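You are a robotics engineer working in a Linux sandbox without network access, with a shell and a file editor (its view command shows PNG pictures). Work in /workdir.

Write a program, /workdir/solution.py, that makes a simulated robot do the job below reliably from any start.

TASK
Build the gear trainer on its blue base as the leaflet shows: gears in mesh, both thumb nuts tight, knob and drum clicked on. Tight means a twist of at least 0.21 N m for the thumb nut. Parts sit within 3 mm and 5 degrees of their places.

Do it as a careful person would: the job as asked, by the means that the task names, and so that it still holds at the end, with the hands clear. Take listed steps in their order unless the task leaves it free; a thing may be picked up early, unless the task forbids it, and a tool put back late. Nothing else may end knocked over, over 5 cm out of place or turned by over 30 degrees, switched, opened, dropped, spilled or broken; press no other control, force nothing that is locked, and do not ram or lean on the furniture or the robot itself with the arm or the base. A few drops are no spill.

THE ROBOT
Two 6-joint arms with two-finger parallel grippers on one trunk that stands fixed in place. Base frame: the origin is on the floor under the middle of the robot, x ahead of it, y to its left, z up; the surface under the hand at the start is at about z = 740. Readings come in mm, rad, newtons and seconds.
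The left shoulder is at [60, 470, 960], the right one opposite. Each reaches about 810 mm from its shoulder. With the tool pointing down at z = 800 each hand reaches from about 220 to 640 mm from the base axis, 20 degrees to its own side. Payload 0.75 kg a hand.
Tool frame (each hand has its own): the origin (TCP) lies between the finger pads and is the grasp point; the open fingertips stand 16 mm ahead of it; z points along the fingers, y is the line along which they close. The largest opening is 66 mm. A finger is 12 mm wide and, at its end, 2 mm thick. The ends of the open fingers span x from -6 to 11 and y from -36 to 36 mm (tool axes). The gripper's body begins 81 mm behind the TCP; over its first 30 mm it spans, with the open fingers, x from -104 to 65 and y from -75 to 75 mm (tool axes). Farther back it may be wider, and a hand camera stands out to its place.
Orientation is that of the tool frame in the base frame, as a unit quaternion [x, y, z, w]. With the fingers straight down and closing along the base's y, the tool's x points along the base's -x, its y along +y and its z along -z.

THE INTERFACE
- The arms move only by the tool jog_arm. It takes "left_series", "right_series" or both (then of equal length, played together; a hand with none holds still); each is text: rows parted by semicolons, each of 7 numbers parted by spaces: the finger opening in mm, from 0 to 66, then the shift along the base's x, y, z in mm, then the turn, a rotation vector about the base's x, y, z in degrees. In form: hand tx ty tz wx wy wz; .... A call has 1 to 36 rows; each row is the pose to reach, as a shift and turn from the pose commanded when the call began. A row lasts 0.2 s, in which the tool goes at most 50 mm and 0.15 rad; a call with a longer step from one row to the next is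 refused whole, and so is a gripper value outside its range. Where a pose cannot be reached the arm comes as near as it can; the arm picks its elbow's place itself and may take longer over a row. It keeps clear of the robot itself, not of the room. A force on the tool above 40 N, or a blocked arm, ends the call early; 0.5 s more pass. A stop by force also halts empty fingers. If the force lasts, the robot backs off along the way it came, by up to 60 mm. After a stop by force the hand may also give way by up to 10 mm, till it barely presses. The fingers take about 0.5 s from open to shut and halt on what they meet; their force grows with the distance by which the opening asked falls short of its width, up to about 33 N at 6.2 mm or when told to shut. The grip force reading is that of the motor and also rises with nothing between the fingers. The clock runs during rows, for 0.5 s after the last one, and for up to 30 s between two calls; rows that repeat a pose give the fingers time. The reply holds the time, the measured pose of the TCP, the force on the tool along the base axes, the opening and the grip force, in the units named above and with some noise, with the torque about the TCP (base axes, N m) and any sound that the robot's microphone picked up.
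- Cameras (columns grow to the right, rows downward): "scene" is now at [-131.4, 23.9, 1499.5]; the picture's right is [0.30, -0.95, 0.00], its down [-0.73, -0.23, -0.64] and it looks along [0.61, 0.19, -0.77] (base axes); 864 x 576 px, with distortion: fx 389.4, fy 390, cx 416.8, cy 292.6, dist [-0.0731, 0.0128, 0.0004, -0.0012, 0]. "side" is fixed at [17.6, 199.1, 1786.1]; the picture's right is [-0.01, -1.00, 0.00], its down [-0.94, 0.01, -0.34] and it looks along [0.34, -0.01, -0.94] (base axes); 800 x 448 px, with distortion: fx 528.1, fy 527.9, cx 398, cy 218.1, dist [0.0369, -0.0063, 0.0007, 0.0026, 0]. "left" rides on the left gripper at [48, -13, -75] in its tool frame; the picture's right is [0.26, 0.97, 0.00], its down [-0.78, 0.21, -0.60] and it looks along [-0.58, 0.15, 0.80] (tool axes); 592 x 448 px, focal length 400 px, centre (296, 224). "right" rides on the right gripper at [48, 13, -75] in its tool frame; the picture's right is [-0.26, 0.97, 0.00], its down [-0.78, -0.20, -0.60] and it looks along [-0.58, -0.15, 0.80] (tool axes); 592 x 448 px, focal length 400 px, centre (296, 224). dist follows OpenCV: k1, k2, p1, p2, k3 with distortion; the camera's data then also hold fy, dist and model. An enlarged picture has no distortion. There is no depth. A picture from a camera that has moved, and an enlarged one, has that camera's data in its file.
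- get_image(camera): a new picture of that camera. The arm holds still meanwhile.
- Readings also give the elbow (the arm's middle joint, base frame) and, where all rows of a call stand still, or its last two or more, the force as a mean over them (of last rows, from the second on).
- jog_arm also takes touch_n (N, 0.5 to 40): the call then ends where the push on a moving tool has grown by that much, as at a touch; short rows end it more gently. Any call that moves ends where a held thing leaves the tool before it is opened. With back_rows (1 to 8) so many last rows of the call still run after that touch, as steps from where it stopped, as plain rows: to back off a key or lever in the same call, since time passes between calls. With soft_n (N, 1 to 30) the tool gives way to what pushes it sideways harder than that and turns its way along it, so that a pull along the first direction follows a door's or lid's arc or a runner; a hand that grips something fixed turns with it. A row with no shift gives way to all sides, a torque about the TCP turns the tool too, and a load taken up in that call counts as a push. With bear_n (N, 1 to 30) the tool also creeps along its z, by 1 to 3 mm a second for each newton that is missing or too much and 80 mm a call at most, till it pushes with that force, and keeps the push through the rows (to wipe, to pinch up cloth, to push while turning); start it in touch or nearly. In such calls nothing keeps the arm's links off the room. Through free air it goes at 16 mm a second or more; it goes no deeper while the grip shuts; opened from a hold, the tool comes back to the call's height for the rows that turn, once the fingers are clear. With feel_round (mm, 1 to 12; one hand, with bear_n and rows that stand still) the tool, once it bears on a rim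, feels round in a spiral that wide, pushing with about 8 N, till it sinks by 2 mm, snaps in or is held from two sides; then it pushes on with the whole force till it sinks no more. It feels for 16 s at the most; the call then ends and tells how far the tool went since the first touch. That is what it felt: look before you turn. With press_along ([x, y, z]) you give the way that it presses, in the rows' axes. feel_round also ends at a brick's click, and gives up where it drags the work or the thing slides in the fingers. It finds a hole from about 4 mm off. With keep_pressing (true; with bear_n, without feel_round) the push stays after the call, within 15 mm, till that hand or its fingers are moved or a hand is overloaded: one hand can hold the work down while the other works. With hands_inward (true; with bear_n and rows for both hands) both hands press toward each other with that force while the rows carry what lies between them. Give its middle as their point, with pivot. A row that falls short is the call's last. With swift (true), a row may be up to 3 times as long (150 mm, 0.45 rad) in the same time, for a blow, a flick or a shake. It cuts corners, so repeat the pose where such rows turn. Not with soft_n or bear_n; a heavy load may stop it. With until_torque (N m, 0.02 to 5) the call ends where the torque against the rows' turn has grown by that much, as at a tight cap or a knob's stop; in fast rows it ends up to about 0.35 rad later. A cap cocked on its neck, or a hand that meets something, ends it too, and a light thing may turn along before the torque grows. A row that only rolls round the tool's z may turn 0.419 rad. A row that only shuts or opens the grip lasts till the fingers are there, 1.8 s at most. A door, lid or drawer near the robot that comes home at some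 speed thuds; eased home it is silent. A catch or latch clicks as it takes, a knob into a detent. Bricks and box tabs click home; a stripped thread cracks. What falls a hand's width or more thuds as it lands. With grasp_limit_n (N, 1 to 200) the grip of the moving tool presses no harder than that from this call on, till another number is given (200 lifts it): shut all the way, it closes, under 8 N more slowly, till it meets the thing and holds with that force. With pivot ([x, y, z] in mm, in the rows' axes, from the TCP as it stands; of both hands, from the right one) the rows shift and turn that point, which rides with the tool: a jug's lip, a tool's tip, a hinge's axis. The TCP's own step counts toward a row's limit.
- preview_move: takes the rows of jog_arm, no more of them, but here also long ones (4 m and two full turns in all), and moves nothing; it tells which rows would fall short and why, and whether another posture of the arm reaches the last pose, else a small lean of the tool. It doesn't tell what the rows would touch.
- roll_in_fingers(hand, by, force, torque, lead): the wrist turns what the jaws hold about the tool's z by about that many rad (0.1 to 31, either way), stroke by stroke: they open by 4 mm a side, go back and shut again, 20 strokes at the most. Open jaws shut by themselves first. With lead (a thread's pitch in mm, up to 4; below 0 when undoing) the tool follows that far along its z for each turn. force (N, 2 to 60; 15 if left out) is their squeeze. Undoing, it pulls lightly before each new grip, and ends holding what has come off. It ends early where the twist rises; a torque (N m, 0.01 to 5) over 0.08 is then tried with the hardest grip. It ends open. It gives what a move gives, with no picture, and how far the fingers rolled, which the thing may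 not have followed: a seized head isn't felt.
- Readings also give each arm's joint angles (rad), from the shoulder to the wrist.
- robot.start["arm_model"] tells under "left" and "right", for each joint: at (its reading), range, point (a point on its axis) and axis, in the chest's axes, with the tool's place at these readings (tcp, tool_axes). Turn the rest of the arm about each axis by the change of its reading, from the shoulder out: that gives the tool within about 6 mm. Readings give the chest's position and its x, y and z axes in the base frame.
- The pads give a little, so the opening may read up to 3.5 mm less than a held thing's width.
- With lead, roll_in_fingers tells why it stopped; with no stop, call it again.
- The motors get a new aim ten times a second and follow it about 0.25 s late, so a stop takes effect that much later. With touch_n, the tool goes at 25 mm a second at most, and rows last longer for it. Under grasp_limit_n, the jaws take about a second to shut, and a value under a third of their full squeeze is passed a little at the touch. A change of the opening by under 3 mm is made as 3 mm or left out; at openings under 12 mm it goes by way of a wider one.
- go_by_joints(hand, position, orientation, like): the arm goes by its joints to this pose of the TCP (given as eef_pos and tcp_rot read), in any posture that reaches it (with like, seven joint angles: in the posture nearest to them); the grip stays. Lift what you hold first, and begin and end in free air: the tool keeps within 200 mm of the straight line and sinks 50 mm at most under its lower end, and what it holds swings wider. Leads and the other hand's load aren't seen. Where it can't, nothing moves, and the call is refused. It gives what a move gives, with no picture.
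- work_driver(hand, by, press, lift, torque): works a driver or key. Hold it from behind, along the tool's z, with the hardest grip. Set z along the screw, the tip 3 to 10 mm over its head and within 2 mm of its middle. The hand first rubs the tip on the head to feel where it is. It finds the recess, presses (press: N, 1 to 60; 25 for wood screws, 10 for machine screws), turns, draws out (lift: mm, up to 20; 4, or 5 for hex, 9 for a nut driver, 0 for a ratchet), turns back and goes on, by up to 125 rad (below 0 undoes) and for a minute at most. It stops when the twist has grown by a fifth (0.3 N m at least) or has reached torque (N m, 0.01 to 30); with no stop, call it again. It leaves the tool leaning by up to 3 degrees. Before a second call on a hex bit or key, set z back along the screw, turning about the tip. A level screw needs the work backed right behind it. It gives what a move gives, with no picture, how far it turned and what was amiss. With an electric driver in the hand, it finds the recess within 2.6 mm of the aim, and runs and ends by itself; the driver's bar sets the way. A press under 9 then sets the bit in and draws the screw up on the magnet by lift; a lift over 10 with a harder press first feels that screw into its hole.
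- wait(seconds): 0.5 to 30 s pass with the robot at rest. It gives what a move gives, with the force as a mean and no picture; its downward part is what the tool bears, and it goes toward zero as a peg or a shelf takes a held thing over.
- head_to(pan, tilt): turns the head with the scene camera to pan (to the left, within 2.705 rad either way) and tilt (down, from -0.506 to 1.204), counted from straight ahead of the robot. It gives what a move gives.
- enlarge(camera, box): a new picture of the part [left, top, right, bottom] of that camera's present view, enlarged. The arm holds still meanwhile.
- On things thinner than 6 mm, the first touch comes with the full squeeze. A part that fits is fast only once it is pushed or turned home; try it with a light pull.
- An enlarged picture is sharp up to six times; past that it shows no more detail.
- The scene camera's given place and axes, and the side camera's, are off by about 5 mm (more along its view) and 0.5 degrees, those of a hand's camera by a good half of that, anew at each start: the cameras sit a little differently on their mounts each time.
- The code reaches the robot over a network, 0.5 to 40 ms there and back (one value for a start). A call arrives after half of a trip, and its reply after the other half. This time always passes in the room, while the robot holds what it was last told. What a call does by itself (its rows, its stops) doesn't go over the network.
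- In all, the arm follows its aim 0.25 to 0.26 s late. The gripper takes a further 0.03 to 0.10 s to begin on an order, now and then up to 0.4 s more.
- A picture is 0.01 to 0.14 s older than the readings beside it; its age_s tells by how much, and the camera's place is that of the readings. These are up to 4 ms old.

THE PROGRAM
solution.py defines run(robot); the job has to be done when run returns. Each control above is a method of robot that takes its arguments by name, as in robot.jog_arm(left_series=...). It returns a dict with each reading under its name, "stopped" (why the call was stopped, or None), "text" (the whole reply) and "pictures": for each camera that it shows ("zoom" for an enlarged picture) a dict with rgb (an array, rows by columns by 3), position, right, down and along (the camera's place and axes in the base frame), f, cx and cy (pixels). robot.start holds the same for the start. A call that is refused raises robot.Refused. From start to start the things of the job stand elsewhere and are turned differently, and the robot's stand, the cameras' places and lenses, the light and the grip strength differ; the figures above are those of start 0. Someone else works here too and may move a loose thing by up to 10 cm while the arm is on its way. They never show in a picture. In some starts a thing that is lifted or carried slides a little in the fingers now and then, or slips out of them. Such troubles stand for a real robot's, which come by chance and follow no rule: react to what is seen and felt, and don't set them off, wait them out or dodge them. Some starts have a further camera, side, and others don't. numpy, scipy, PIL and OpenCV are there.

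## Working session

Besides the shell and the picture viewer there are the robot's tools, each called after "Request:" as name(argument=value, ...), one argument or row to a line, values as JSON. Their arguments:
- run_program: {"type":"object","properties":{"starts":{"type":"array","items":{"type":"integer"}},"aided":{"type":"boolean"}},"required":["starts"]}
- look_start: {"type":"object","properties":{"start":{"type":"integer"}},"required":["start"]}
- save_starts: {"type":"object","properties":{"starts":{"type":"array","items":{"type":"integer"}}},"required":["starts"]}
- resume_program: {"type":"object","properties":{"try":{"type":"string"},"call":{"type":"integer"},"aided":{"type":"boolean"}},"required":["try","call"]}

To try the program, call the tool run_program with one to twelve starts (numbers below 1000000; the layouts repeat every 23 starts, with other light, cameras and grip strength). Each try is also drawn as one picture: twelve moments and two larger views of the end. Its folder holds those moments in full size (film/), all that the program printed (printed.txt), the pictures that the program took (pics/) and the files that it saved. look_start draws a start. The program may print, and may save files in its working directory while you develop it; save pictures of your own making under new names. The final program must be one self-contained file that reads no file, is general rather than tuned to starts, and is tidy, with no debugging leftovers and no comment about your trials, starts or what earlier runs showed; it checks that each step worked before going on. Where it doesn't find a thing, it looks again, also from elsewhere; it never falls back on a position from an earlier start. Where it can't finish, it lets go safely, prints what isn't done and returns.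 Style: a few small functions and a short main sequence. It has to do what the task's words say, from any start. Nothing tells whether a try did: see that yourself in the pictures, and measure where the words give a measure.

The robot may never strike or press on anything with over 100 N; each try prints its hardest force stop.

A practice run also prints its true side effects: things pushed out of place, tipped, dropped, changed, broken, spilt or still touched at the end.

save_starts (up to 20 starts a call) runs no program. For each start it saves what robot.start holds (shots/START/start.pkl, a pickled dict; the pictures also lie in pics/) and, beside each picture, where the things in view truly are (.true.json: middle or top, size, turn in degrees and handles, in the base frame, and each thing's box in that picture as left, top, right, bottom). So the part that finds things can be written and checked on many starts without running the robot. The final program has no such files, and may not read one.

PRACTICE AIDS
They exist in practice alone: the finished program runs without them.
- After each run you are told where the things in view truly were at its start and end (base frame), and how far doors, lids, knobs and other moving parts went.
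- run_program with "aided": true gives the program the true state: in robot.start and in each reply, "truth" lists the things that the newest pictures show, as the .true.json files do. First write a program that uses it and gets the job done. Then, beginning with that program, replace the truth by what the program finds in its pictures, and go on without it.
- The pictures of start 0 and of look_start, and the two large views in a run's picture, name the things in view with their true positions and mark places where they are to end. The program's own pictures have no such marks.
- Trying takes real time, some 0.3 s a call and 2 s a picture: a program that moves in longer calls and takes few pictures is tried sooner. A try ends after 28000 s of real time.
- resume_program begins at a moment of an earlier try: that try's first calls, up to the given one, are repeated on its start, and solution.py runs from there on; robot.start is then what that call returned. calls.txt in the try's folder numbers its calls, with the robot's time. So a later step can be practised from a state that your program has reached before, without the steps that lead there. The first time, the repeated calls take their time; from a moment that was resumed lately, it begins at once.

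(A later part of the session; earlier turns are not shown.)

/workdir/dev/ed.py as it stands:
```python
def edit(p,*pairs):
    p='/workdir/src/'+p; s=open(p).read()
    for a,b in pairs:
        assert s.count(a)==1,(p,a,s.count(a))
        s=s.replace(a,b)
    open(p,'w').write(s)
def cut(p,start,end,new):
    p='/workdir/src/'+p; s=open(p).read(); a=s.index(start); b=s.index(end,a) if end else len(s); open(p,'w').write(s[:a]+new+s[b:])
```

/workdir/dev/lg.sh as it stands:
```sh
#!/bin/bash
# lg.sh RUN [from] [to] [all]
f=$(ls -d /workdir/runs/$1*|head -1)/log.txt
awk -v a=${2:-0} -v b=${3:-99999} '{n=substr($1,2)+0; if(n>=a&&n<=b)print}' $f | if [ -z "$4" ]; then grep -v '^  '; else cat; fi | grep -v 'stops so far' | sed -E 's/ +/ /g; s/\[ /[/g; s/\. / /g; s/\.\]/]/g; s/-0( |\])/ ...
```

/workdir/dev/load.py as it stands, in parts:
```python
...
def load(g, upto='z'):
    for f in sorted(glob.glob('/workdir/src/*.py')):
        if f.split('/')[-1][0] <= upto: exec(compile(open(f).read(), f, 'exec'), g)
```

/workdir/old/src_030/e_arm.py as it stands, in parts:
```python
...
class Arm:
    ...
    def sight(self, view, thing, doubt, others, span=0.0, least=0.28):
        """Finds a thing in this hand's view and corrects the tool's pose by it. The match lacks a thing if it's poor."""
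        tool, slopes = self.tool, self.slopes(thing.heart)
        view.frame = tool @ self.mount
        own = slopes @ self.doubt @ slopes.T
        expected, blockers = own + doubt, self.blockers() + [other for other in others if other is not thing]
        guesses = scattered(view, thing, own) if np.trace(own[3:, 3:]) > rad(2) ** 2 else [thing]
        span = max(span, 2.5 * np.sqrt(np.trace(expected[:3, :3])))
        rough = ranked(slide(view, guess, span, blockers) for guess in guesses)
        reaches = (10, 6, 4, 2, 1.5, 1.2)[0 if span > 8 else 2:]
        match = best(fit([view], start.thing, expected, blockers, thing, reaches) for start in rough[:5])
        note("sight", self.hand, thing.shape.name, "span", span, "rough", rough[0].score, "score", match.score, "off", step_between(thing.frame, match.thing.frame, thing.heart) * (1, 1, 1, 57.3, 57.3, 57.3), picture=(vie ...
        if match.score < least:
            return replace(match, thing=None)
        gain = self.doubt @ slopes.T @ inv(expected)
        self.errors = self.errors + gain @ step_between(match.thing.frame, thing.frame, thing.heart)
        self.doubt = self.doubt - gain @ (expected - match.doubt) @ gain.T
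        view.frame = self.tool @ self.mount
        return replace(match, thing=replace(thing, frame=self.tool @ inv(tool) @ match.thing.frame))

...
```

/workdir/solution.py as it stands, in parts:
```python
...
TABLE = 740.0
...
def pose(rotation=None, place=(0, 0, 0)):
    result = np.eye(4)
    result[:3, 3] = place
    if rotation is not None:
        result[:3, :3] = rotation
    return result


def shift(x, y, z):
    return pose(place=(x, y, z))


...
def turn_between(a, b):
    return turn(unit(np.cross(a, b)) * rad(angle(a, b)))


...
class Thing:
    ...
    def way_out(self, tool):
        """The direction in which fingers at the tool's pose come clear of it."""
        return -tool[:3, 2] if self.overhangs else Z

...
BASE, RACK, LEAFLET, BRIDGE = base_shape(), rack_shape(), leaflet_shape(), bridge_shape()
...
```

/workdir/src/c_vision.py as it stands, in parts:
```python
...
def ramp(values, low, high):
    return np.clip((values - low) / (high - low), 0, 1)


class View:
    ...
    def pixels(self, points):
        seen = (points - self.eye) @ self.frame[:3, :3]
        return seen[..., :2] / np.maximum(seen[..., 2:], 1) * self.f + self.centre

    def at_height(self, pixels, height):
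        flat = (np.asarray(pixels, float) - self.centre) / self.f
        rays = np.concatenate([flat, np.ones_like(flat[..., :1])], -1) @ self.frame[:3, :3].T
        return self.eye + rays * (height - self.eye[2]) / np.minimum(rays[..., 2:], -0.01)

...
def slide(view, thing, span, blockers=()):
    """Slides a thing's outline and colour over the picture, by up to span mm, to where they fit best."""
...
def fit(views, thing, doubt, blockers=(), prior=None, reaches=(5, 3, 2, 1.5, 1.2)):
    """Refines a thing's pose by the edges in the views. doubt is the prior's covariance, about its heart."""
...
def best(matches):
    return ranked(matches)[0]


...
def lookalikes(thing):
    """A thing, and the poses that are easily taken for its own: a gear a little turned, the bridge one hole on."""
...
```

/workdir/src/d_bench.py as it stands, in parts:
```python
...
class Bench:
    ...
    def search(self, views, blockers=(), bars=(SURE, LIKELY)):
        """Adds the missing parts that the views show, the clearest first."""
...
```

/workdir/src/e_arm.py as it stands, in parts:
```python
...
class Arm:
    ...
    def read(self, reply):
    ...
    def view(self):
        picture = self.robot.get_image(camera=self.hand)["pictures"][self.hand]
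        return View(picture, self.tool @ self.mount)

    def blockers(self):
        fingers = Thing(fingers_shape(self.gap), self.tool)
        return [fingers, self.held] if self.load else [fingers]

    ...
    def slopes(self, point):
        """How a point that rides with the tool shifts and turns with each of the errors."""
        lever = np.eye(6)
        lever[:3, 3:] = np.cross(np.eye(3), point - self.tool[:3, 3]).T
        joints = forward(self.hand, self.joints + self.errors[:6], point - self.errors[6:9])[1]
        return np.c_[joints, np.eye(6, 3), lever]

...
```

Request:
run_program(
  starts=[186,187,188,189,190,191,192,193,194,195],
)

```text
start 186: the program ran to its end; ended at 1510 s after 737 calls; force stops 0; side effects: none; picture: runs/038_start186/film.png
truly, at the start (base frame, mm): brass bush middle [416.0, 200.0, 748.0], turned -61.0 degrees; brass bush middle [257.0, 416.0, 748.0], turned 90.0 degrees; brass bush middle [484.0, 241.0, 748.0], turned 59.0 degrees; brass bush middle [286.0, 270.0, 748.0], turned 35.0 degrees; brass bush middle [540.0, 44.0, 748.0], turned 55.0 degrees; brass bush middle [358.0, -38.0, 748.0], turned -80.0 degrees; red gear shaft middle [683.0, 296.0, 782.0], turned -129.0 degrees; white gear shaft middle [585.0, 180.0, 776.0], turned 15.0 degrees; green gear shaft middle [491.0, 439.0, 782.0], turned -29.0 degrees; bearing bridge middle [296.0, 116.0, 745.0], turned -64.0 degrees; spacer pillar middle [556.0, -68.0, 762.0], turned 38.0 degrees; spacer pillar middle [506.0, -55.0, 762.0], turned -77.0 degrees; thumb nut middle [300.0, -265.0, 747.0], turned 47.0 degrees; thumb nut middle [463.0, -103.0, 747.0], turned -4.0 degrees; hand knob middle [297.0, -104.0, 748.0], turned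 37.0 degrees; output drum middle [450.0, -242.0, 748.0], turned 8.0 degrees
truly, at the end (base frame, mm): brass bush middle [447.0, 108.0, 757.0], turned -48.0 degrees; brass bush middle [447.0, 108.0, 811.0], turned 124.0 degrees; brass bush middle [447.0, 60.0, 757.0], turned 44.0 degrees; brass bush middle [447.0, 60.0, 811.0], turned 104.0 degrees; brass bush middle [447.0, 11.0, 811.0], turned 61.0 degrees; brass bush middle [447.0, 12.0, 757.0], turned -69.0 degrees; red gear shaft middle [447.0, 108.0, 792.0], turned -172.0 degrees; white gear shaft middle [447.0, 60.0, 786.0], turned -4.0 degrees; green gear shaft middle [447.0, 11.0, 792.0], turned -89.0 degrees; bearing bridge middle [447.0, 59.0, 806.0], turned -90.0 degrees; spacer pillar middle [447.0, -45.0, 780.0], turned 45.0 degrees; spacer pillar middle [447.0, 164.0, 780.0], turned -22.0 degrees; thumb nut middle [447.0, 164.0, 818.0], turned 114.0 degrees; thumb nut middle [447.0, -44.0, 818.0], turned -60.0 degrees; hand knob middle [447.0, 108.0, 831.0], turned 62.0 degrees; output drum middle [447.0, 11.0, 831.0], turned 68.0 degrees

start 187: the program ran to its end; ended at 1454 s after 661 calls; force stops 0; side effects: none; picture: runs/038_start187/film.png
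truly, at the start (base frame, mm): brass bush middle [271.0, 302.0, 748.0], turned -65.0 degrees; brass bush middle [305.0, 433.0, 748.0], turned -118.0 degrees; brass bush middle [231.0, 50.0, 748.0], turned -100.0 degrees; brass bush middle [617.0, 256.0, 748.0], turned 46.0 degrees; brass bush middle [295.0, 360.0, 748.0], turned -35.0 degrees; brass bush middle [556.0, 186.0, 748.0], turned -20.0 degrees; red gear shaft middle [384.0, 244.0, 782.0], turned 178.0 degrees; white gear shaft middle [576.0, 112.0, 776.0], turned 106.0 degrees; green gear shaft middle [483.0, 442.0, 782.0], turned -164.0 degrees; bearing bridge middle [580.0, -72.0, 745.0], turned -87.0 degrees; spacer pillar middle [505.0, -327.0, 762.0], turned -176.0 degrees; spacer pillar middle [546.0, -223.0, 762.0], turned -84.0 degrees; thumb nut middle [336.0, -142.0, 747.0], turned 73.0 degrees; thumb nut middle [284.0, 147.0, 747.0], turned -143.0 degrees; hand knob middle [349.0, -266.0, 748.0], turned 22.0 degrees; output drum middle [462.0, -203.0, 748.0], turned -76.0 degrees
truly, at the end (base frame, mm): brass bush middle [447.0, 108.0, 757.0], turned -71.0 degrees; brass bush middle [447.0, 12.0, 811.0], turned -79.0 degrees; brass bush middle [447.0, 60.0, 811.0], turned -11.0 degrees; brass bush middle [447.0, 12.0, 757.0], turned 3.0 degrees; brass bush middle [447.0, 108.0, 811.0], turned -56.0 degrees; brass bush middle [447.0, 60.0, 757.0], turned -41.0 degrees; red gear shaft middle [447.0, 108.0, 792.0], turned 170.0 degrees; white gear shaft middle [447.0, 60.0, 786.0], turned 94.0 degrees; green gear shaft middle [447.0, 12.0, 792.0], turned 123.0 degrees; bearing bridge middle [447.0, 60.0, 806.0], turned -90.0 degrees; spacer pillar middle [447.0, -44.0, 780.0], turned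 -143.0 degrees; spacer pillar middle [447.0, 164.0, 780.0], turned -25.0 degrees; thumb nut middle [447.0, -44.0, 818.0], turned 85.0 degrees; thumb nut middle [447.0, 164.0, 818.0], turned -114.0 degrees; hand knob middle [447.0, 108.0, 831.0], turned -122.0 degrees; output drum middle [447.0, 12.0, 831.0], turned -36.0 degrees
Trying again: the bush isn't where it was
Trying again: the pillar isn't where it was

start 188: the program ran to its end; ended at 1427 s after 654 calls; force stops 0; side effects: none; picture: runs/038_start188/film.png
truly, at the start (base frame, mm): brass bush middle [357.0, -13.0, 748.0], turned -100.0 degrees; brass bush middle [376.0, 121.0, 748.0], turned 128.0 degrees; brass bush middle [535.0, -51.0, 748.0], turned -79.0 degrees; brass bush middle [261.0, 256.0, 748.0], turned -17.0 degrees; brass bush middle [528.0, -187.0, 748.0], turned -116.0 degrees; brass bush middle [352.0, -98.0, 748.0], turned 131.0 degrees; red gear shaft middle [536.0, 4.0, 756.0], turned -37.0 degrees; white gear shaft middle [616.0, 176.0, 772.0], turned -143.0 degrees; green gear shaft middle [446.0, 234.0, 770.0], turned -146.0 degrees; bearing bridge middle [253.0, -9.0, 745.0], turned 77.0 degrees; spacer pillar middle [363.0, -168.0, 762.0], turned -8.0 degrees; spacer pillar middle [541.0, -533.0, 762.0], turned 147.0 degrees; thumb nut middle [368.0, -347.0, 747.0], turned 55.0 degrees; thumb nut middle [359.0, -287.0, 747.0], turned -55.0 degrees; hand knob middle [595.0, -278.0, 748.0], turned 81.0 degrees; output drum middle [599.0, -194.0, 748.0], turned 115.0 degrees
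truly, at the end (base frame, mm): brass bush middle [447.0, -92.0, 757.0], turned -115.0 degrees; brass bush middle [447.0, -92.0, 811.0], turned 56.0 degrees; brass bush middle [446.0, -140.0, 811.0], turned -25.0 degrees; brass bush middle [447.0, -188.0, 811.0], turned -73.0 degrees; brass bush middle [447.0, -188.0, 757.0], turned -109.0 degrees; brass bush middle [447.0, -140.0, 757.0], turned 116.0 degrees; red gear shaft middle [447.0, -92.0, 792.0], turned 125.0 degrees; white gear shaft middle [446.0, -140.0, 786.0], turned 175.0 degrees; green gear shaft middle [447.0, -188.0, 792.0], turned 112.0 degrees; bearing bridge middle [447.0, -140.0, 806.0], turned 90.0 degrees; spacer pillar middle [447.0, -244.0, 780.0], turned -17.0 degrees; spacer pillar middle [447.0, -36.0, 780.0], turned -152.0 degrees; thumb nut middle [447.0, -244.0, 818.0], turned 73.0 degrees; thumb nut middle [447.0, -36.0, 818.0], turned -103.0 degrees; hand knob middle [447.0, -92.0, 831.0], turned 112.0 degrees; output drum middle [447.0, -188.0, 831.0], turned 123.0 degrees

start 189: the program ran to its end; ended at 1507 s after 748 calls; force stops 0; side effects: none; picture: runs/038_start189/film.png
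truly, at the start (base frame, mm): brass bush middle [384.0, 199.0, 748.0], turned -17.0 degrees; brass bush middle [604.0, 167.0, 748.0], turned 60.0 degrees; brass bush middle [440.0, 222.0, 748.0], turned -38.0 degrees; brass bush middle [314.0, 235.0, 748.0], turned -53.0 degrees; brass bush middle [650.0, 405.0, 748.0], turned 109.0 degrees; brass bush middle [337.0, -157.0, 748.0], turned 12.0 degrees; red gear shaft middle [557.0, 101.0, 782.0], turned -49.0 degrees; white gear shaft middle [434.0, 32.0, 776.0], turned 65.0 degrees; green gear shaft middle [494.0, 393.0, 782.0], turned -42.0 degrees; bearing bridge middle [352.0, 11.0, 745.0], turned -89.0 degrees; spacer pillar middle [407.0, -244.0, 762.0], turned 37.0 degrees; spacer pillar middle [438.0, -355.0, 762.0], turned -64.0 degrees; thumb nut middle [416.0, -111.0, 747.0], turned 94.0 degrees; thumb nut middle [486.0, -253.0, 747.0], turned 98.0 degrees; hand knob middle [591.0, -276.0, 748.0], turned 157.0 degrees; output drum middle [640.0, -148.0, 748.0], turned -25.0 degrees
truly, at the end (base frame, mm): brass bush middle [497.0, 57.0, 811.0], turned -60.0 degrees; brass bush middle [497.0, 10.0, 811.0], turned 45.0 degrees; brass bush middle [497.0, 58.0, 757.0], turned 8.0 degrees; brass bush middle [497.0, -39.0, 811.0], turned 152.0 degrees; brass bush middle [497.0, 10.0, 757.0], turned 68.0 degrees; brass bush middle [497.0, -38.0, 757.0], turned -73.0 degrees; red gear shaft middle [497.0, 57.0, 792.0], turned -53.0 degrees; white gear shaft middle [497.0, 10.0, 786.0], turned 68.0 degrees; green gear shaft middle [497.0, -38.0, 792.0], turned 156.0 degrees; bearing bridge middle [497.0, 9.0, 806.0], turned -90.0 degrees; spacer pillar middle [497.0, -94.0, 780.0], turned 64.0 degrees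; spacer pillar middle [497.0, 113.0, 780.0], turned 9.0 degrees; thumb nut middle [497.0, 114.0, 818.0], turned 164.0 degrees; thumb nut middle [497.0, -94.0, 818.0], turned 105.0 degrees; hand knob middle [497.0, 57.0, 831.0], turned 138.0 degrees; output drum middle [497.0, -38.0, 831.0], turned 10.0 degrees

start 190: the program ran to its end; ended at 1407 s after 663 calls; force stops 0; side effects: none; picture: runs/038_start190/film.png
truly, at the start (base frame, mm): brass bush middle [368.0, 270.0, 748.0], turned -99.0 degrees; brass bush middle [271.0, 107.0, 748.0], turned 130.0 degrees; brass bush middle [563.0, 445.0, 748.0], turned -49.0 degrees; brass bush middle [506.0, 229.0, 748.0], turned -101.0 degrees; brass bush middle [249.0, 242.0, 748.0], turned -180.0 degrees; brass bush middle [261.0, -31.0, 748.0], turned 152.0 degrees; red gear shaft middle [374.0, 392.0, 782.0], turned -86.0 degrees; white gear shaft middle [574.0, 103.0, 776.0], turned 43.0 degrees; green gear shaft middle [586.0, 198.0, 782.0], turned -93.0 degrees; bearing bridge middle [341.0, -74.0, 745.0], turned 80.0 degrees; spacer pillar middle [356.0, -249.0, 762.0], turned -76.0 degrees; spacer pillar middle [447.0, -214.0, 762.0], turned -96.0 degrees; thumb nut middle [555.0, -142.0, 747.0], turned -5.0 degrees; thumb nut middle [607.0, -212.0, 747.0], turned 3.0 degrees; hand knob middle [503.0, -222.0, 748.0], turned 38.0 degrees; output drum middle [480.0, -150.0, 748.0], turned -180.0 degrees
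truly, at the end (base frame, mm): brass bush middle [447.0, 107.0, 811.0], turned -110.0 degrees; brass bush middle [447.0, 60.0, 757.0], turned 147.0 degrees; brass bush middle [448.0, 60.0, 811.0], turned -95.0 degrees; brass bush middle [447.0, 12.0, 757.0], turned -123.0 degrees; brass bush middle [447.0, 12.0, 811.0], turned -110.0 degrees; brass bush middle [447.0, 108.0, 757.0], turned 179.0 degrees; red gear shaft middle [447.0, 108.0, 792.0], turned -121.0 degrees; white gear shaft middle [448.0, 60.0, 786.0], turned 39.0 degrees; green gear shaft middle [447.0, 12.0, 792.0], turned -115.0 degrees; bearing bridge middle [447.0, 60.0, 806.0], turned 90.0 degrees; spacer pillar middle [447.0, 164.0, 780.0], turned -20.0 degrees; spacer pillar middle [447.0, -44.0, 780.0], turned -84.0 degrees; thumb nut middle [447.0, 164.0, 818.0], turned 50.0 degrees; thumb nut middle [447.0, -44.0, 818.0], turned 22.0 degrees; hand knob middle [447.0, 108.0, 831.0], turned -11.0 degrees; output drum middle [447.0, 12.0, 831.0], turned -168.0 degrees

start 191: the program ran to its end; ended at 1525 s after 703 calls; force stops 0; side effects: none; picture: runs/038_start191/film.png
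truly, at the start (base frame, mm): brass bush middle [474.0, 187.0, 748.0], turned 130.0 degrees; brass bush middle [335.0, 289.0, 748.0], turned -106.0 degrees; brass bush middle [643.0, 113.0, 748.0], turned 129.0 degrees; brass bush middle [452.0, 411.0, 748.0], turned 57.0 degrees; brass bush middle [710.0, 336.0, 748.0], turned 174.0 degrees; brass bush middle [332.0, 379.0, 748.0], turned 29.0 degrees; red gear shaft middle [577.0, 95.0, 782.0], turned -50.0 degrees; white gear shaft middle [378.0, 161.0, 776.0], turned 65.0 degrees; green gear shaft middle [457.0, 269.0, 782.0], turned 93.0 degrees; bearing bridge middle [339.0, -22.0, 745.0], turned -121.0 degrees; spacer pillar middle [633.0, 21.0, 762.0], turned -173.0 degrees; spacer pillar middle [408.0, -409.0, 762.0], turned 154.0 degrees; thumb nut middle [421.0, -330.0, 747.0], turned -20.0 degrees; thumb nut middle [473.0, -315.0, 747.0], turned -17.0 degrees; hand knob middle [623.0, -145.0, 748.0], turned -31.0 degrees; output drum middle [561.0, -321.0, 748.0], turned 23.0 degrees
truly, at the end (base frame, mm): brass bush middle [497.0, 10.0, 757.0], turned 86.0 degrees; brass bush middle [497.0, -38.0, 757.0], turned 81.0 degrees; brass bush middle [497.0, -38.0, 811.0], turned 104.0 degrees; brass bush middle [497.0, 58.0, 757.0], turned 116.0 degrees; brass bush middle [497.0, 58.0, 811.0], turned 169.0 degrees; brass bush middle [497.0, 10.0, 811.0], turned 140.0 degrees; red gear shaft middle [497.0, 58.0, 792.0], turned -61.0 degrees; white gear shaft middle [497.0, 10.0, 786.0], turned 90.0 degrees; green gear shaft middle [497.0, -38.0, 792.0], turned -71.0 degrees; bearing bridge middle [497.0, 10.0, 806.0], turned 90.0 degrees; spacer pillar middle [497.0, -95.0, 780.0], turned 118.0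 degrees; spacer pillar middle [497.0, 113.0, 780.0], turned -130.0 degrees; thumb nut middle [497.0, 114.0, 818.0], turned -147.0 degrees; thumb nut middle [497.0, -94.0, 818.0], turned -13.0 degrees; hand knob middle [497.0, 58.0, 831.0], turned -21.0 degrees; output drum middle [497.0, -38.0, 831.0], turned 50.0 degrees
Trying again: the bridge isn't where it was

start 192: the program ran to its end; ended at 1322 s after 606 calls; force stops 0; side effects: none; picture: runs/038_start192/film.png
truly, at the start (base frame, mm): brass bush middle [310.0, 212.0, 748.0], turned -145.0 degrees; brass bush middle [322.0, 283.0, 748.0], turned -82.0 degrees; brass bush middle [240.0, 419.0, 748.0], turned 124.0 degrees; brass bush middle [250.0, 59.0, 748.0], turned -71.0 degrees; brass bush middle [609.0, 163.0, 748.0], turned 112.0 degrees; brass bush middle [357.0, 419.0, 748.0], turned -87.0 degrees; red gear shaft middle [524.0, 220.0, 782.0], turned 131.0 degrees; white gear shaft middle [605.0, 344.0, 772.0], turned -109.0 degrees; green gear shaft middle [434.0, 244.0, 770.0], turned -13.0 degrees; bearing bridge middle [345.0, 33.0, 745.0], turned -94.0 degrees; spacer pillar middle [349.0, -266.0, 762.0], turned 118.0 degrees; spacer pillar middle [414.0, -158.0, 762.0], turned 9.0 degrees; thumb nut middle [545.0, 58.0, 747.0], turned -57.0 degrees; thumb nut middle [619.0, -35.0, 747.0], turned -118.0 degrees; hand knob middle [639.0, -167.0, 748.0], turned -84.0 degrees; output drum middle [657.0, -235.0, 748.0], turned 116.0 degrees
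truly, at the end (base frame, mm): brass bush middle [447.0, 108.0, 757.0], turned -140.0 degrees; brass bush middle [447.0, 12.0, 757.0], turned -35.0 degrees; brass bush middle [447.0, 108.0, 811.0], turned 17.0 degrees; brass bush middle [447.0, 60.0, 757.0], turned -51.0 degrees; brass bush middle [447.0, 12.0, 811.0], turned 90.0 degrees; brass bush middle [447.0, 60.0, 811.0], turned -45.0 degrees; red gear shaft middle [447.0, 108.0, 792.0], turned 122.0 degrees; white gear shaft middle [447.0, 60.0, 786.0], turned -92.0 degrees; green gear shaft middle [447.0, 12.0, 792.0], turned 1.0 degrees; bearing bridge middle [447.0, 60.0, 806.0], turned -90.0 degrees; spacer pillar middle [447.0, -44.0, 780.0], turned 78.0 degrees; spacer pillar middle [447.0, 164.0, 780.0], turned 83.0 degrees; thumb nut middle [447.0, 164.0, 818.0], turned -34.0 degrees; thumb nut middle [447.0, -44.0, 818.0], turned -47.0 degrees; hand knob middle [447.0, 108.0, 831.0], turned -38.0 degrees; output drum middle [447.0, 12.0, 831.0], turned 152.0 degrees

start 193: the program ran to its end; ended at 1561 s after 746 calls; force stops 0; side effects: none; picture: runs/038_start193/film.png
truly, at the start (base frame, mm): brass bush middle [299.0, 110.0, 748.0], turned 35.0 degrees; brass bush middle [389.0, 255.0, 748.0], turned -137.0 degrees; brass bush middle [369.0, -177.0, 748.0], turned -56.0 degrees; brass bush middle [357.0, 315.0, 748.0], turned 32.0 degrees; brass bush middle [654.0, 144.0, 748.0], turned 179.0 degrees; brass bush middle [274.0, 215.0, 748.0], turned -159.0 degrees; red gear shaft middle [492.0, 222.0, 765.0], turned 140.0 degrees; white gear shaft middle [547.0, 388.0, 776.0], turned 154.0 degrees; green gear shaft middle [349.0, 396.0, 782.0], turned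 108.0 degrees; bearing bridge middle [374.0, 34.0, 745.0], turned 80.0 degrees; spacer pillar middle [301.0, -165.0, 762.0], turned 101.0 degrees; spacer pillar middle [628.0, -17.0, 762.0], turned 77.0 degrees; thumb nut middle [582.0, -305.0, 747.0], turned -91.0 degrees; thumb nut middle [488.0, -331.0, 747.0], turned -68.0 degrees; hand knob middle [565.0, -191.0, 748.0], turned 118.0 degrees; output drum middle [326.0, -267.0, 748.0], turned 53.0 degrees
truly, at the end (base frame, mm): brass bush middle [497.0, 58.0, 757.0], turned 118.0 degrees; brass bush middle [497.0, 10.0, 757.0], turned 66.0 degrees; brass bush middle [497.0, -38.0, 757.0], turned -141.0 degrees; brass bush middle [497.0, 10.0, 811.0], turned -132.0 degrees; brass bush middle [497.0, -38.0, 811.0], turned 152.0 degrees; brass bush middle [497.0, 58.0, 811.0], turned -103.0 degrees; red gear shaft middle [497.0, 58.0, 792.0], turned 11.0 degrees; white gear shaft middle [497.0, 10.0, 786.0], turned 102.0 degrees; green gear shaft middle [497.0, -38.0, 792.0], turned -80.0 degrees; bearing bridge middle [497.0, 10.0, 806.0], turned 90.0 degrees; spacer pillar middle [497.0, 114.0, 780.0], turned 82.0 degrees; spacer pillar middle [497.0, -94.0, 780.0], turned 133.0 degrees; thumb nut middle [497.0, -94.0, 818.0], turned -63.0 degrees; thumb nut middle [497.0, 114.0, 818.0], turned -129.0 degrees; hand knob middle [497.0, 58.0, 831.0], turned 93.0 degrees; output drum middle [497.0, -38.0, 831.0], turned -27.0 degrees

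start 194: the program ran to its end; ended at 1305 s after 627 calls; force stops 0; side effects: none; picture: runs/038_start194/film.png
truly, at the start (base frame, mm): brass bush middle [437.0, 157.0, 748.0], turned 7.0 degrees; brass bush middle [352.0, -82.0, 748.0], turned 127.0 degrees; brass bush middle [236.0, 168.0, 748.0], turned 123.0 degrees; brass bush middle [290.0, 57.0, 748.0], turned -154.0 degrees; brass bush middle [588.0, -256.0, 748.0], turned 93.0 degrees; brass bush middle [343.0, 4.0, 748.0], turned 136.0 degrees; red gear shaft middle [561.0, -88.0, 782.0], turned 111.0 degrees; white gear shaft middle [654.0, 44.0, 776.0], turned 99.0 degrees; green gear shaft middle [384.0, -5.0, 770.0], turned -23.0 degrees; bearing bridge middle [306.0, -267.0, 745.0], turned -58.0 degrees; spacer pillar middle [470.0, -476.0, 762.0], turned 135.0 degrees; spacer pillar middle [428.0, -440.0, 762.0], turned -87.0 degrees; thumb nut middle [563.0, -365.0, 747.0], turned -168.0 degrees; thumb nut middle [282.0, -618.0, 747.0], turned 52.0 degrees; hand knob middle [405.0, -590.0, 748.0], turned 61.0 degrees; output drum middle [313.0, -437.0, 748.0], turned 119.0 degrees
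truly, at the end (base frame, mm): brass bush middle [447.0, -288.0, 811.0], turned -55.0 degrees; brass bush middle [447.0, -240.0, 757.0], turned 108.0 degrees; brass bush middle [447.0, -192.0, 811.0], turned 154.0 degrees; brass bush middle [447.0, -288.0, 757.0], turned 160.0 degrees; brass bush middle [447.0, -192.0, 757.0], turned 109.0 degrees; brass bush middle [447.0, -240.0, 811.0], turned 106.0 degrees; red gear shaft middle [447.0, -192.0, 792.0], turned 126.0 degrees; white gear shaft middle [447.0, -240.0, 786.0], turned -2.0 degrees; green gear shaft middle [447.0, -288.0, 792.0], turned -35.0 degrees; bearing bridge middle [447.0, -240.0, 806.0], turned -90.0 degrees; spacer pillar middle [447.0, -344.0, 780.0], turned 155.0 degrees; spacer pillar middle [447.0, -136.0, 780.0], turned -52.0 degrees; thumb nut middle [447.0, -136.0, 818.0], turned -130.0 degrees; thumb nut middle [447.0, -344.0, 818.0], turned 107.0 degrees; hand knob middle [447.0, -192.0, 831.0], turned 116.0 degrees; output drum middle [447.0, -288.0, 831.0], turned 138.0 degrees

start 195: the program ran to its end; ended at 1444 s after 693 calls; force stops 0; side effects: none; picture: runs/038_start195/film.png
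truly, at the start (base frame, mm): brass bush middle [315.0, 206.0, 748.0], turned 91.0 degrees; brass bush middle [593.0, -39.0, 748.0], turned 75.0 degrees; brass bush middle [318.0, 87.0, 748.0], turned -141.0 degrees; brass bush middle [358.0, -122.0, 748.0], turned -71.0 degrees; brass bush middle [393.0, 187.0, 748.0], turned -63.0 degrees; brass bush middle [409.0, -70.0, 748.0], turned 163.0 degrees; red gear shaft middle [314.0, -244.0, 782.0], turned -116.0 degrees; white gear shaft middle [653.0, 129.0, 772.0], turned -48.0 degrees; green gear shaft middle [449.0, 117.0, 782.0], turned 9.0 degrees; bearing bridge middle [550.0, -450.0, 745.0], turned 91.0 degrees; spacer pillar middle [394.0, -194.0, 762.0], turned -136.0 degrees; spacer pillar middle [372.0, -251.0, 762.0], turned 25.0 degrees; thumb nut middle [623.0, -377.0, 747.0], turned 90.0 degrees; thumb nut middle [608.0, -266.0, 747.0], turned 135.0 degrees; hand knob middle [393.0, -446.0, 748.0], turned 174.0 degrees; output drum middle [646.0, -203.0, 748.0], turned 115.0 degrees
truly, at the end (base frame, mm): brass bush middle [497.0, -238.0, 811.0], turned 144.0 degrees; brass bush middle [497.0, -190.0, 811.0], turned 99.0 degrees; brass bush middle [497.0, -238.0, 757.0], turned 156.0 degrees; brass bush middle [497.0, -190.0, 757.0], turned -95.0 degrees; brass bush middle [497.0, -142.0, 811.0], turned -108.0 degrees; brass bush middle [497.0, -142.0, 757.0], turned 151.0 degrees; red gear shaft middle [497.0, -142.0, 792.0], turned -113.0 degrees; white gear shaft middle [497.0, -190.0, 786.0], turned 105.0 degrees; green gear shaft middle [497.0, -238.0, 792.0], turned 63.0 degrees; bearing bridge middle [497.0, -190.0, 806.0], turned 90.0 degrees; spacer pillar middle [497.0, -86.0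, 780.0], turned -114.0 degrees; spacer pillar middle [497.0, -294.0, 780.0], turned 10.0 degrees; thumb nut middle [497.0, -86.0, 818.0], turned 120.0 degrees; thumb nut middle [497.0, -294.0, 818.0], turned 140.0 degrees; hand knob middle [497.0, -142.0, 831.0], turned 153.0 degrees; output drum middle [497.0, -238.0, 831.0], turned 108.0 degrees
```

```bash
cd /workdir; grep -h FAST runs/038*/log.txt | sed -E 's/ +/ /g' | cut -c1-140; bash dev/lg.sh 038_start186 | grep -B14 FAST | head -16 | cut -c1-150
```

```text
c490 t989 FAST True [ 0. 0. 0. 0. 0. 0. 28. 36. 39.] counted 0.00 seen [ 0.3 0.4 -0.6]
c651 t1357 FAST True [ 0. 0. 0. 0. 0. 0. 0. 60.] counted 0.00 seen [ 0.1 -0. 0.9]
c475 t1003 FAST True [ 0. 0. 0. 0. 0. 0. 43.] counted 0.01 seen [0.2 0.3 1.5]
c577 t1286 FAST True [ 0. 0. 0. 0. 0. 0. 38.] counted 0.01 seen [-0.4 0.1 0.6]
c495 t1049 FAST True [ 0. 0. 0. 0. 0. 0. 23. 31. 31.] counted 0.03 seen [ 0.1 0.3 -0.4]
c580 t1298 FAST True [ 0. 0. 0. 0. 0. 0. 38.] counted 0.00 seen [0.2 0. 1.2]
c497 t986 FAST True [ 0. 0. 0. 0. 0. 0. 19. 19. 23. 34. 39.] counted 0.01 seen [-0.3 0.2 0.7]
c669 t1351 FAST True [ 0. 0. 0. 0. 0. 0. 0. 25. 43.] counted 0.21 seen [-0.1 -0.2 1.1]
c466 t943 FAST True [ 0. 0. 0. 0. 0. 0. 36. 21. 26. 35.] counted 0.00 seen [-0. -0. -0.1]
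c583 t1257 FAST True [ 0. 0. 0. 0. 0. 0. 32. 39.] counted 0.03 seen [ 0.4 -0.3 -0.9]
c513 t1075 FAST True [ 0. 0. 0. 0. 0. 0. 40.] counted 0.00 seen [0.2 0.2 0.5]
c623 t1376 FAST True [ 0. 0. 0. 0. 0. 0. 32. 41.] counted 0.00 seen [ 0.5 -0.3 -0.6]
c416 t872 FAST True [ 0. 0. 0. 0. 0. 0. 26. 43.] counted 0.00 seen [-0.4 0.1 0.4]
c528 t1166 FAST True [ 0. 0. 0. 0. 0. 0. 37.] counted 0.09 seen [-0.4 0.1 1.2]
c507 t1054 FAST True [ 0. 0. 0. 0. 0. 0. 23. 35. 30. 27. 31.] counted 0.00 seen [-0.2 -0.1 1.6]
c645 t1377 FAST True [ 0. 0. 0. 0. 0. 0. 14. 23. 30. 41.] counted 0.09 seen [ 0.5 -0.1 -1. ]
c475 t933 FAST True [ 0. 0. 0. 0. 0. 0. 39.] counted 0.11 seen [0.2 0.2 0.9]
c560 t1194 FAST True [ 0. 0. 0. 0. 0. 0. 38.] counted 0.00 seen [-0. -0.3 -0.2]
c498 t1033 FAST True [ 0. 0. 0. 0. 0. 0. 50.] counted 0.04 seen [0.3 0.4 2.7]
c621 t1328 FAST True [ 0. 0. 0. 0. 0. 0. 28. 20. 33. 40.] counted 0.01 seen [-0.2 -0.2 0.8]
c473 t968 twist 40.15 T [27 23 18] gap 26.20
c474 t969 twist 41.30 T [18 1 20] gap 26.20
c475 t970 twist 41.76 T [-29 -15 34] gap 26.20
c476 t971 twist 43.17 T [25 10 36] gap 26.20
c482 t981 twist -50.89 T [3 4 9] gap 26.50
c483 t982 twist -49.62 T [18 12 18] gap 26.20
c484 t983 twist -48.68 T [27 17 17] gap 26.20
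c485 t984 twist -47.80 T [23 12 21] gap 26.20
c486 t985 twist -46.86 T [28 25 28] gap 26.20
c487 t986 twist -46.17 T [-18 -5 39] gap 26.20
c490 t989 sight left base span 2.61 rough 0.56 score 0.63 n 49 tilt 0.03 off [0 -0.2 0 0 0 0 ] [ov160 n490]
c490 t989 sight left bridge span 2.47 rough 0.55 score 0.49 n 43 tilt 0.01 off [-0.1 -0.1 -0.1 0 0 0 ] [ov161 n490]
c490 t989 sight left thumb nut span 12.82 rough 0.52 score 0.57 n 90 tilt 0.62 off [0.4 0.5 2.4 -0.4 0.4 0 ] [ov162 n490]
c490 t989 sight left thumb nut span 12.82 rough 0.31 score 0.35 n 141 tilt 179.53 off [0.6 0.6 7.2 -0.3 0.3 0 ] [ov163 n490]
c490 t989 FAST True [0 0 0 0 0 0 28 36 39] counted 0.00 seen [0.3 0.4 -0.6]
--
```

```bash
cd /workdir; python - <<'EOF'
import re,glob,numpy as np
free=[];by={}
for f in glob.glob('runs/03[0-8]*/log.txt'):
    for l in open(f):
        m=re.search(r'stroke 0 to (\S+) height (\S+) felt \S+ T \[(.*)\] gap (\S+) free (\w+)',l)
        if m and float(m[2])>1.6 and m[5]=='True': free.append([float(x) for x in m[3].split()])
free=np.array(free); print(len(free),'Tz while the nut runs free (cN m): mean %.1f sd %.1f'%(free[:,2].mean(),free[:,2].std()),np.percentile(free[:,2],[1,5,50,95,99,100]))
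EOF
grep -h -i crack runs/0[23]*/log.txt | head -3; python - <<'EOF'
import json,glob
p=sorted(glob.glob('/workdir/shots/0/pics/*scene.true.json'))[0]
print([t for t in json.load(open(p))['things'] if 'nut' in t['name']][0])
EOF
awk 'length>120 && !/#dev/ {print FILENAME": "FNR": "$0}' src/*.py
```

```text
1660 Tz while the nut runs free (cN m): mean 4.3 sd 3.5 [-4. -1.  4. 10. 12. 16.]
{'name': 'thumb nut', 'centre': [285.0, -9.0, 747.0], 'size': [28.0, 28.0, 14.0], 'yaw': -87.0, 'tilt': 0, 'foot_top_z': [740.0, 754.0], 'box': [485, 371, 499, 384]}
src/c_vision.py: 267:     steps = np.random.default_rng(0).multivariate_normal(np.zeros(6), 1.5 * doubt, int(25 + 6 * degrees) * (degrees > 2))
src/d_bench.py: 43:         return fit([view], best(slide(view, turned, 2.5, blockers) for turned in lookalikes(thing)).thing, doubt, blockers)
src/d_bench.py: 151:                 level = pose(turn_between(seen[:3, 2], Z) @ seen[:3, :3], view.at_height(view.pixels(seen[:3, 3]), TABLE))
src/d_bench.py: 192:             known = [thing for thing in self.things if thing.shape.deck is None or (thing.shape, colour) == (RACK, "grey")]
src/e_arm.py: 222:         own, blockers = slopes @ self.doubt @ slopes.T, self.blockers() + [other for other in others if other is not thing]
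src/f_plan.py: 17:         for points, one, other, pitch in ((tips, tip, middle, 4), (rest, middle, knuckle, 10), (rest, knuckle, root, 12)):
src/f_plan.py: 63:     cost = (30 * ramp(bend, 0.45, 0.2) + 2 * ramp(bend, 0.9, 0.4) ** 2 + (lean / 0.6) ** 2 + 0.3 * q4 ** 2 + 0.1 * q6 ** 2
src/g_skills.py: 118:     stands = np.array([shift(*up * thing.way_out(tool)) @ tool @ shift(aside, 0, -back) for aside, (back, up) in offsets])
```

```bash
cd /workdir; python - <<'EOF'
import re,glob,numpy as np
rows=[]
for f in sorted(glob.glob('runs/03[0-8]*/log.txt')):
    cur=[];tw=[]
    for l in open(f):
        m=re.search(r'stroke 0 to (\S+) height (\S+) felt \S+ T \[(.*)\] gap (\S+) free (\w+)',l)
        if m and float(m[2])>1.6 and m[5]=='True': cur.append(float(m[3].split()[2]))
        m=re.search(r'FAST (\w+) \[(.*?)\]',l)
        if m:
            t=sorted((float(x) for x in m[2].split()),reverse=True)
            if cur and m[1]=='True': rows.append((np.mean(cur),np.std(cur),t[0],t[1] if len(t)>1 else 0,f.split('/')[1]))
            cur=[]
a=np.array([r[:4] for r in rows]); print(len(a),'per nut mean of free Tz',np.percentile(a[:,0],[0,5,50,95,100]),'sd within',a[:,1].mean())
print('peak',np.percentile(a[:,2],[0,2,5,10,50,90,100])); print('peak - free',np.percentile(a[:,2]-a[:,0],[0,2,5,10,50,90,100]))
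for r in sorted(rows,key=lambda r:r[2]-r[0])[:8]: print('%.1f %.1f %.0f %.0f %s'%r)
EOF
```

```text
100 per nut mean of free Tz [1.70588235 2.87242647 4.375      5.76647059 6.125     ] sd within 3.205340288387033
peak [31.   32.98 35.   36.   39.   47.1  60.  ]
peak - free [26.53333333 29.31338235 30.46176471 31.28823529 35.11948529 42.70698529
 55.5       ]
4.5 2.7 31 31 038_start188
4.6 2.4 32 29 031_start124
3.6 2.5 33 32 034_start165
5.9 3.3 36 31 032_start138
4.7 2.5 35 31 032_start145
5.5 2.8 36 35 030_start100
4.5 2.2 35 31 031_start116
4.0 2.8 35 35 033_start142
```

```bash
cd /workdir; cat > /tmp/e4.py <<'EOF'
exec(open('/workdir/dev/ed.py').read())
edit('c_vision.py',("    steps = np.random.default_rng(0).multivariate_normal(np.zeros(6), 1.5 * doubt, int(25 + 6 * degrees) * (degrees > 2))\n",
"    count = int(25 + 6 * degrees) if degrees > 2 else 0\n    steps = np.random.default_rng(0).multivariate_normal(np.zeros(6), 1.5 * doubt, count)\n"))
edit('d_bench.py',("        return fit([view], best(slide(view, turned, 2.5, blockers) for turned in lookalikes(thing)).thing, doubt, blockers)\n",
"        thing = best(slide(view, turned, 2.5, blockers) for turned in lookalikes(thing)).thing\n        return fit([view], thing, doubt, blockers)\n"),
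("                level = pose(turn_between(seen[:3, 2], Z) @ seen[:3, :3], view.at_height(view.pixels(seen[:3, 3]), TABLE))\n",
"                foot = view.at_height(view.pixels(seen[:3, 3]), TABLE)\n                level = pose(turn_between(seen[:3, 2], Z) @ seen[:3, :3], foot)\n"),
("            known = [thing for thing in self.things if thing.shape.deck is None or (thing.shape, colour) == (RACK, \"grey\")]\n",
"            known = [thing for thing in self.things if not thing.shape.deck or (thing.shape, colour) == (RACK, \"grey\")]\n"))
edit('e_arm.py',("        own, blockers = slopes @ self.doubt @ slopes.T, self.blockers() + [other for other in others if other is not thing]\n",
"        own = slopes @ self.doubt @ slopes.T\n        blockers = self.blockers() + [other for other in others if other is not thing]\n"))
edit('f_plan.py',("        for points, one, other, pitch in ((tips, tip, middle, 4), (rest, middle, knuckle, 10), (rest, knuckle, root, 12)):\n",
"        lengths = ((tips, tip, middle, 4), (rest, middle, knuckle, 10), (rest, knuckle, root, 12))\n        for points, one, other, pitch in lengths:\n"),
("""    cost = (30 * ramp(bend, 0.45, 0.2) + 2 * ramp(bend, 0.9, 0.4) ** 2 + (lean / 0.6) ** 2 + 0.3 * q4 ** 2 + 0.1 * q6 ** 2
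            + 14 * ramp(q2, 1.1, 1.205) ** 2 + 3 * ramp(q5, 0.6, 0.2) + 2 * ramp(abs(q6), 2.4, 2.85)
            + 2 * ramp(-tools[:, 2, 0], 0.25, 0.8))
    return np.where(able, cost, np.inf)
""","""    stretch = 30 * ramp(bend, 0.45, 0.2) + 2 * ramp(bend, 0.9, 0.4) ** 2 + 14 * ramp(q2, 1.1, 1.205) ** 2
    wrist = 0.3 * q4 ** 2 + 0.1 * q6 ** 2 + 3 * ramp(q5, 0.6, 0.2) + 2 * ramp(abs(q6), 2.4, 2.85)
    attitude = (lean / 0.6) ** 2 + 2 * ramp(-tools[:, 2, 0], 0.25, 0.8)
    return np.where(able, stretch + wrist + attitude, np.inf)
"""))
edit('g_skills.py',("    stands = np.array([shift(*up * thing.way_out(tool)) @ tool @ shift(aside, 0, -back) for aside, (back, up) in offsets])\n",
"    out = thing.way_out(tool)\n    stands = np.array([shift(*up * out) @ tool @ shift(aside, 0, -back) for aside, (back, up) in offsets])\n"))
EOF
python /tmp/e4.py; python dev/build.py final; awk 'length>120' solution.py | wc -l; python - <<'EOF'
import ast,collections,re
src=open('/workdir/solution.py').read(); tree=ast.parse(src)
names=collections.Counter(n.id for n in ast.walk(tree) if isinstance(n,ast.Name) and isinstance(n.ctx,ast.Load))+collections.Counter(n.attr for n in ast.walk(tree) if isinstance(n,ast.Attribute) and isinstance(n.ctx,ast.Load))
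for n in ast.walk(tree):
    if isinstance(n,(ast.FunctionDef,ast.ClassDef)) and not names[n.name] and not n.name.startswith('__'): print('unused def',n.name)
    if isinstance(n,ast.FunctionDef):
        st={m.id for m in ast.walk(n) if isinstance(m,ast.Name) and isinstance(m.ctx,ast.Store)}|{a.arg for a in n.args.args}; ld={m.id for m in ast.walk(n) if isinstance(m,ast.Name) and isinstance(m.ctx,ast.Load)}
        if st-ld-{'_','self'}: print('unused local',n.name,st-ld)
        if n.end_lineno-n.lineno>24: print('long',n.name,n.end_lineno-n.lineno)
    if isinstance(n,ast.Attribute) and isinstance(n.ctx,ast.Store) and not names[n.attr]: print('unused attr',n.attr)
for n in tree.body:
    if isinstance(n,ast.Assign):
        for m in ast.walk(n):
            if isinstance(m,ast.Name) and isinstance(m.ctx,ast.Store) and not names[m.id]: print('unused const',m.id)
    if isinstance(n,(ast.Import,ast.ImportFrom)):
        for a in n.names:
            if not names[a.asname or a.name]: print('unused import',a.name)
EOF
cp -r src old/src_039
```

```text
1881 lines
0
long fit 25
unused local click_on {'home'}
unused def run
```

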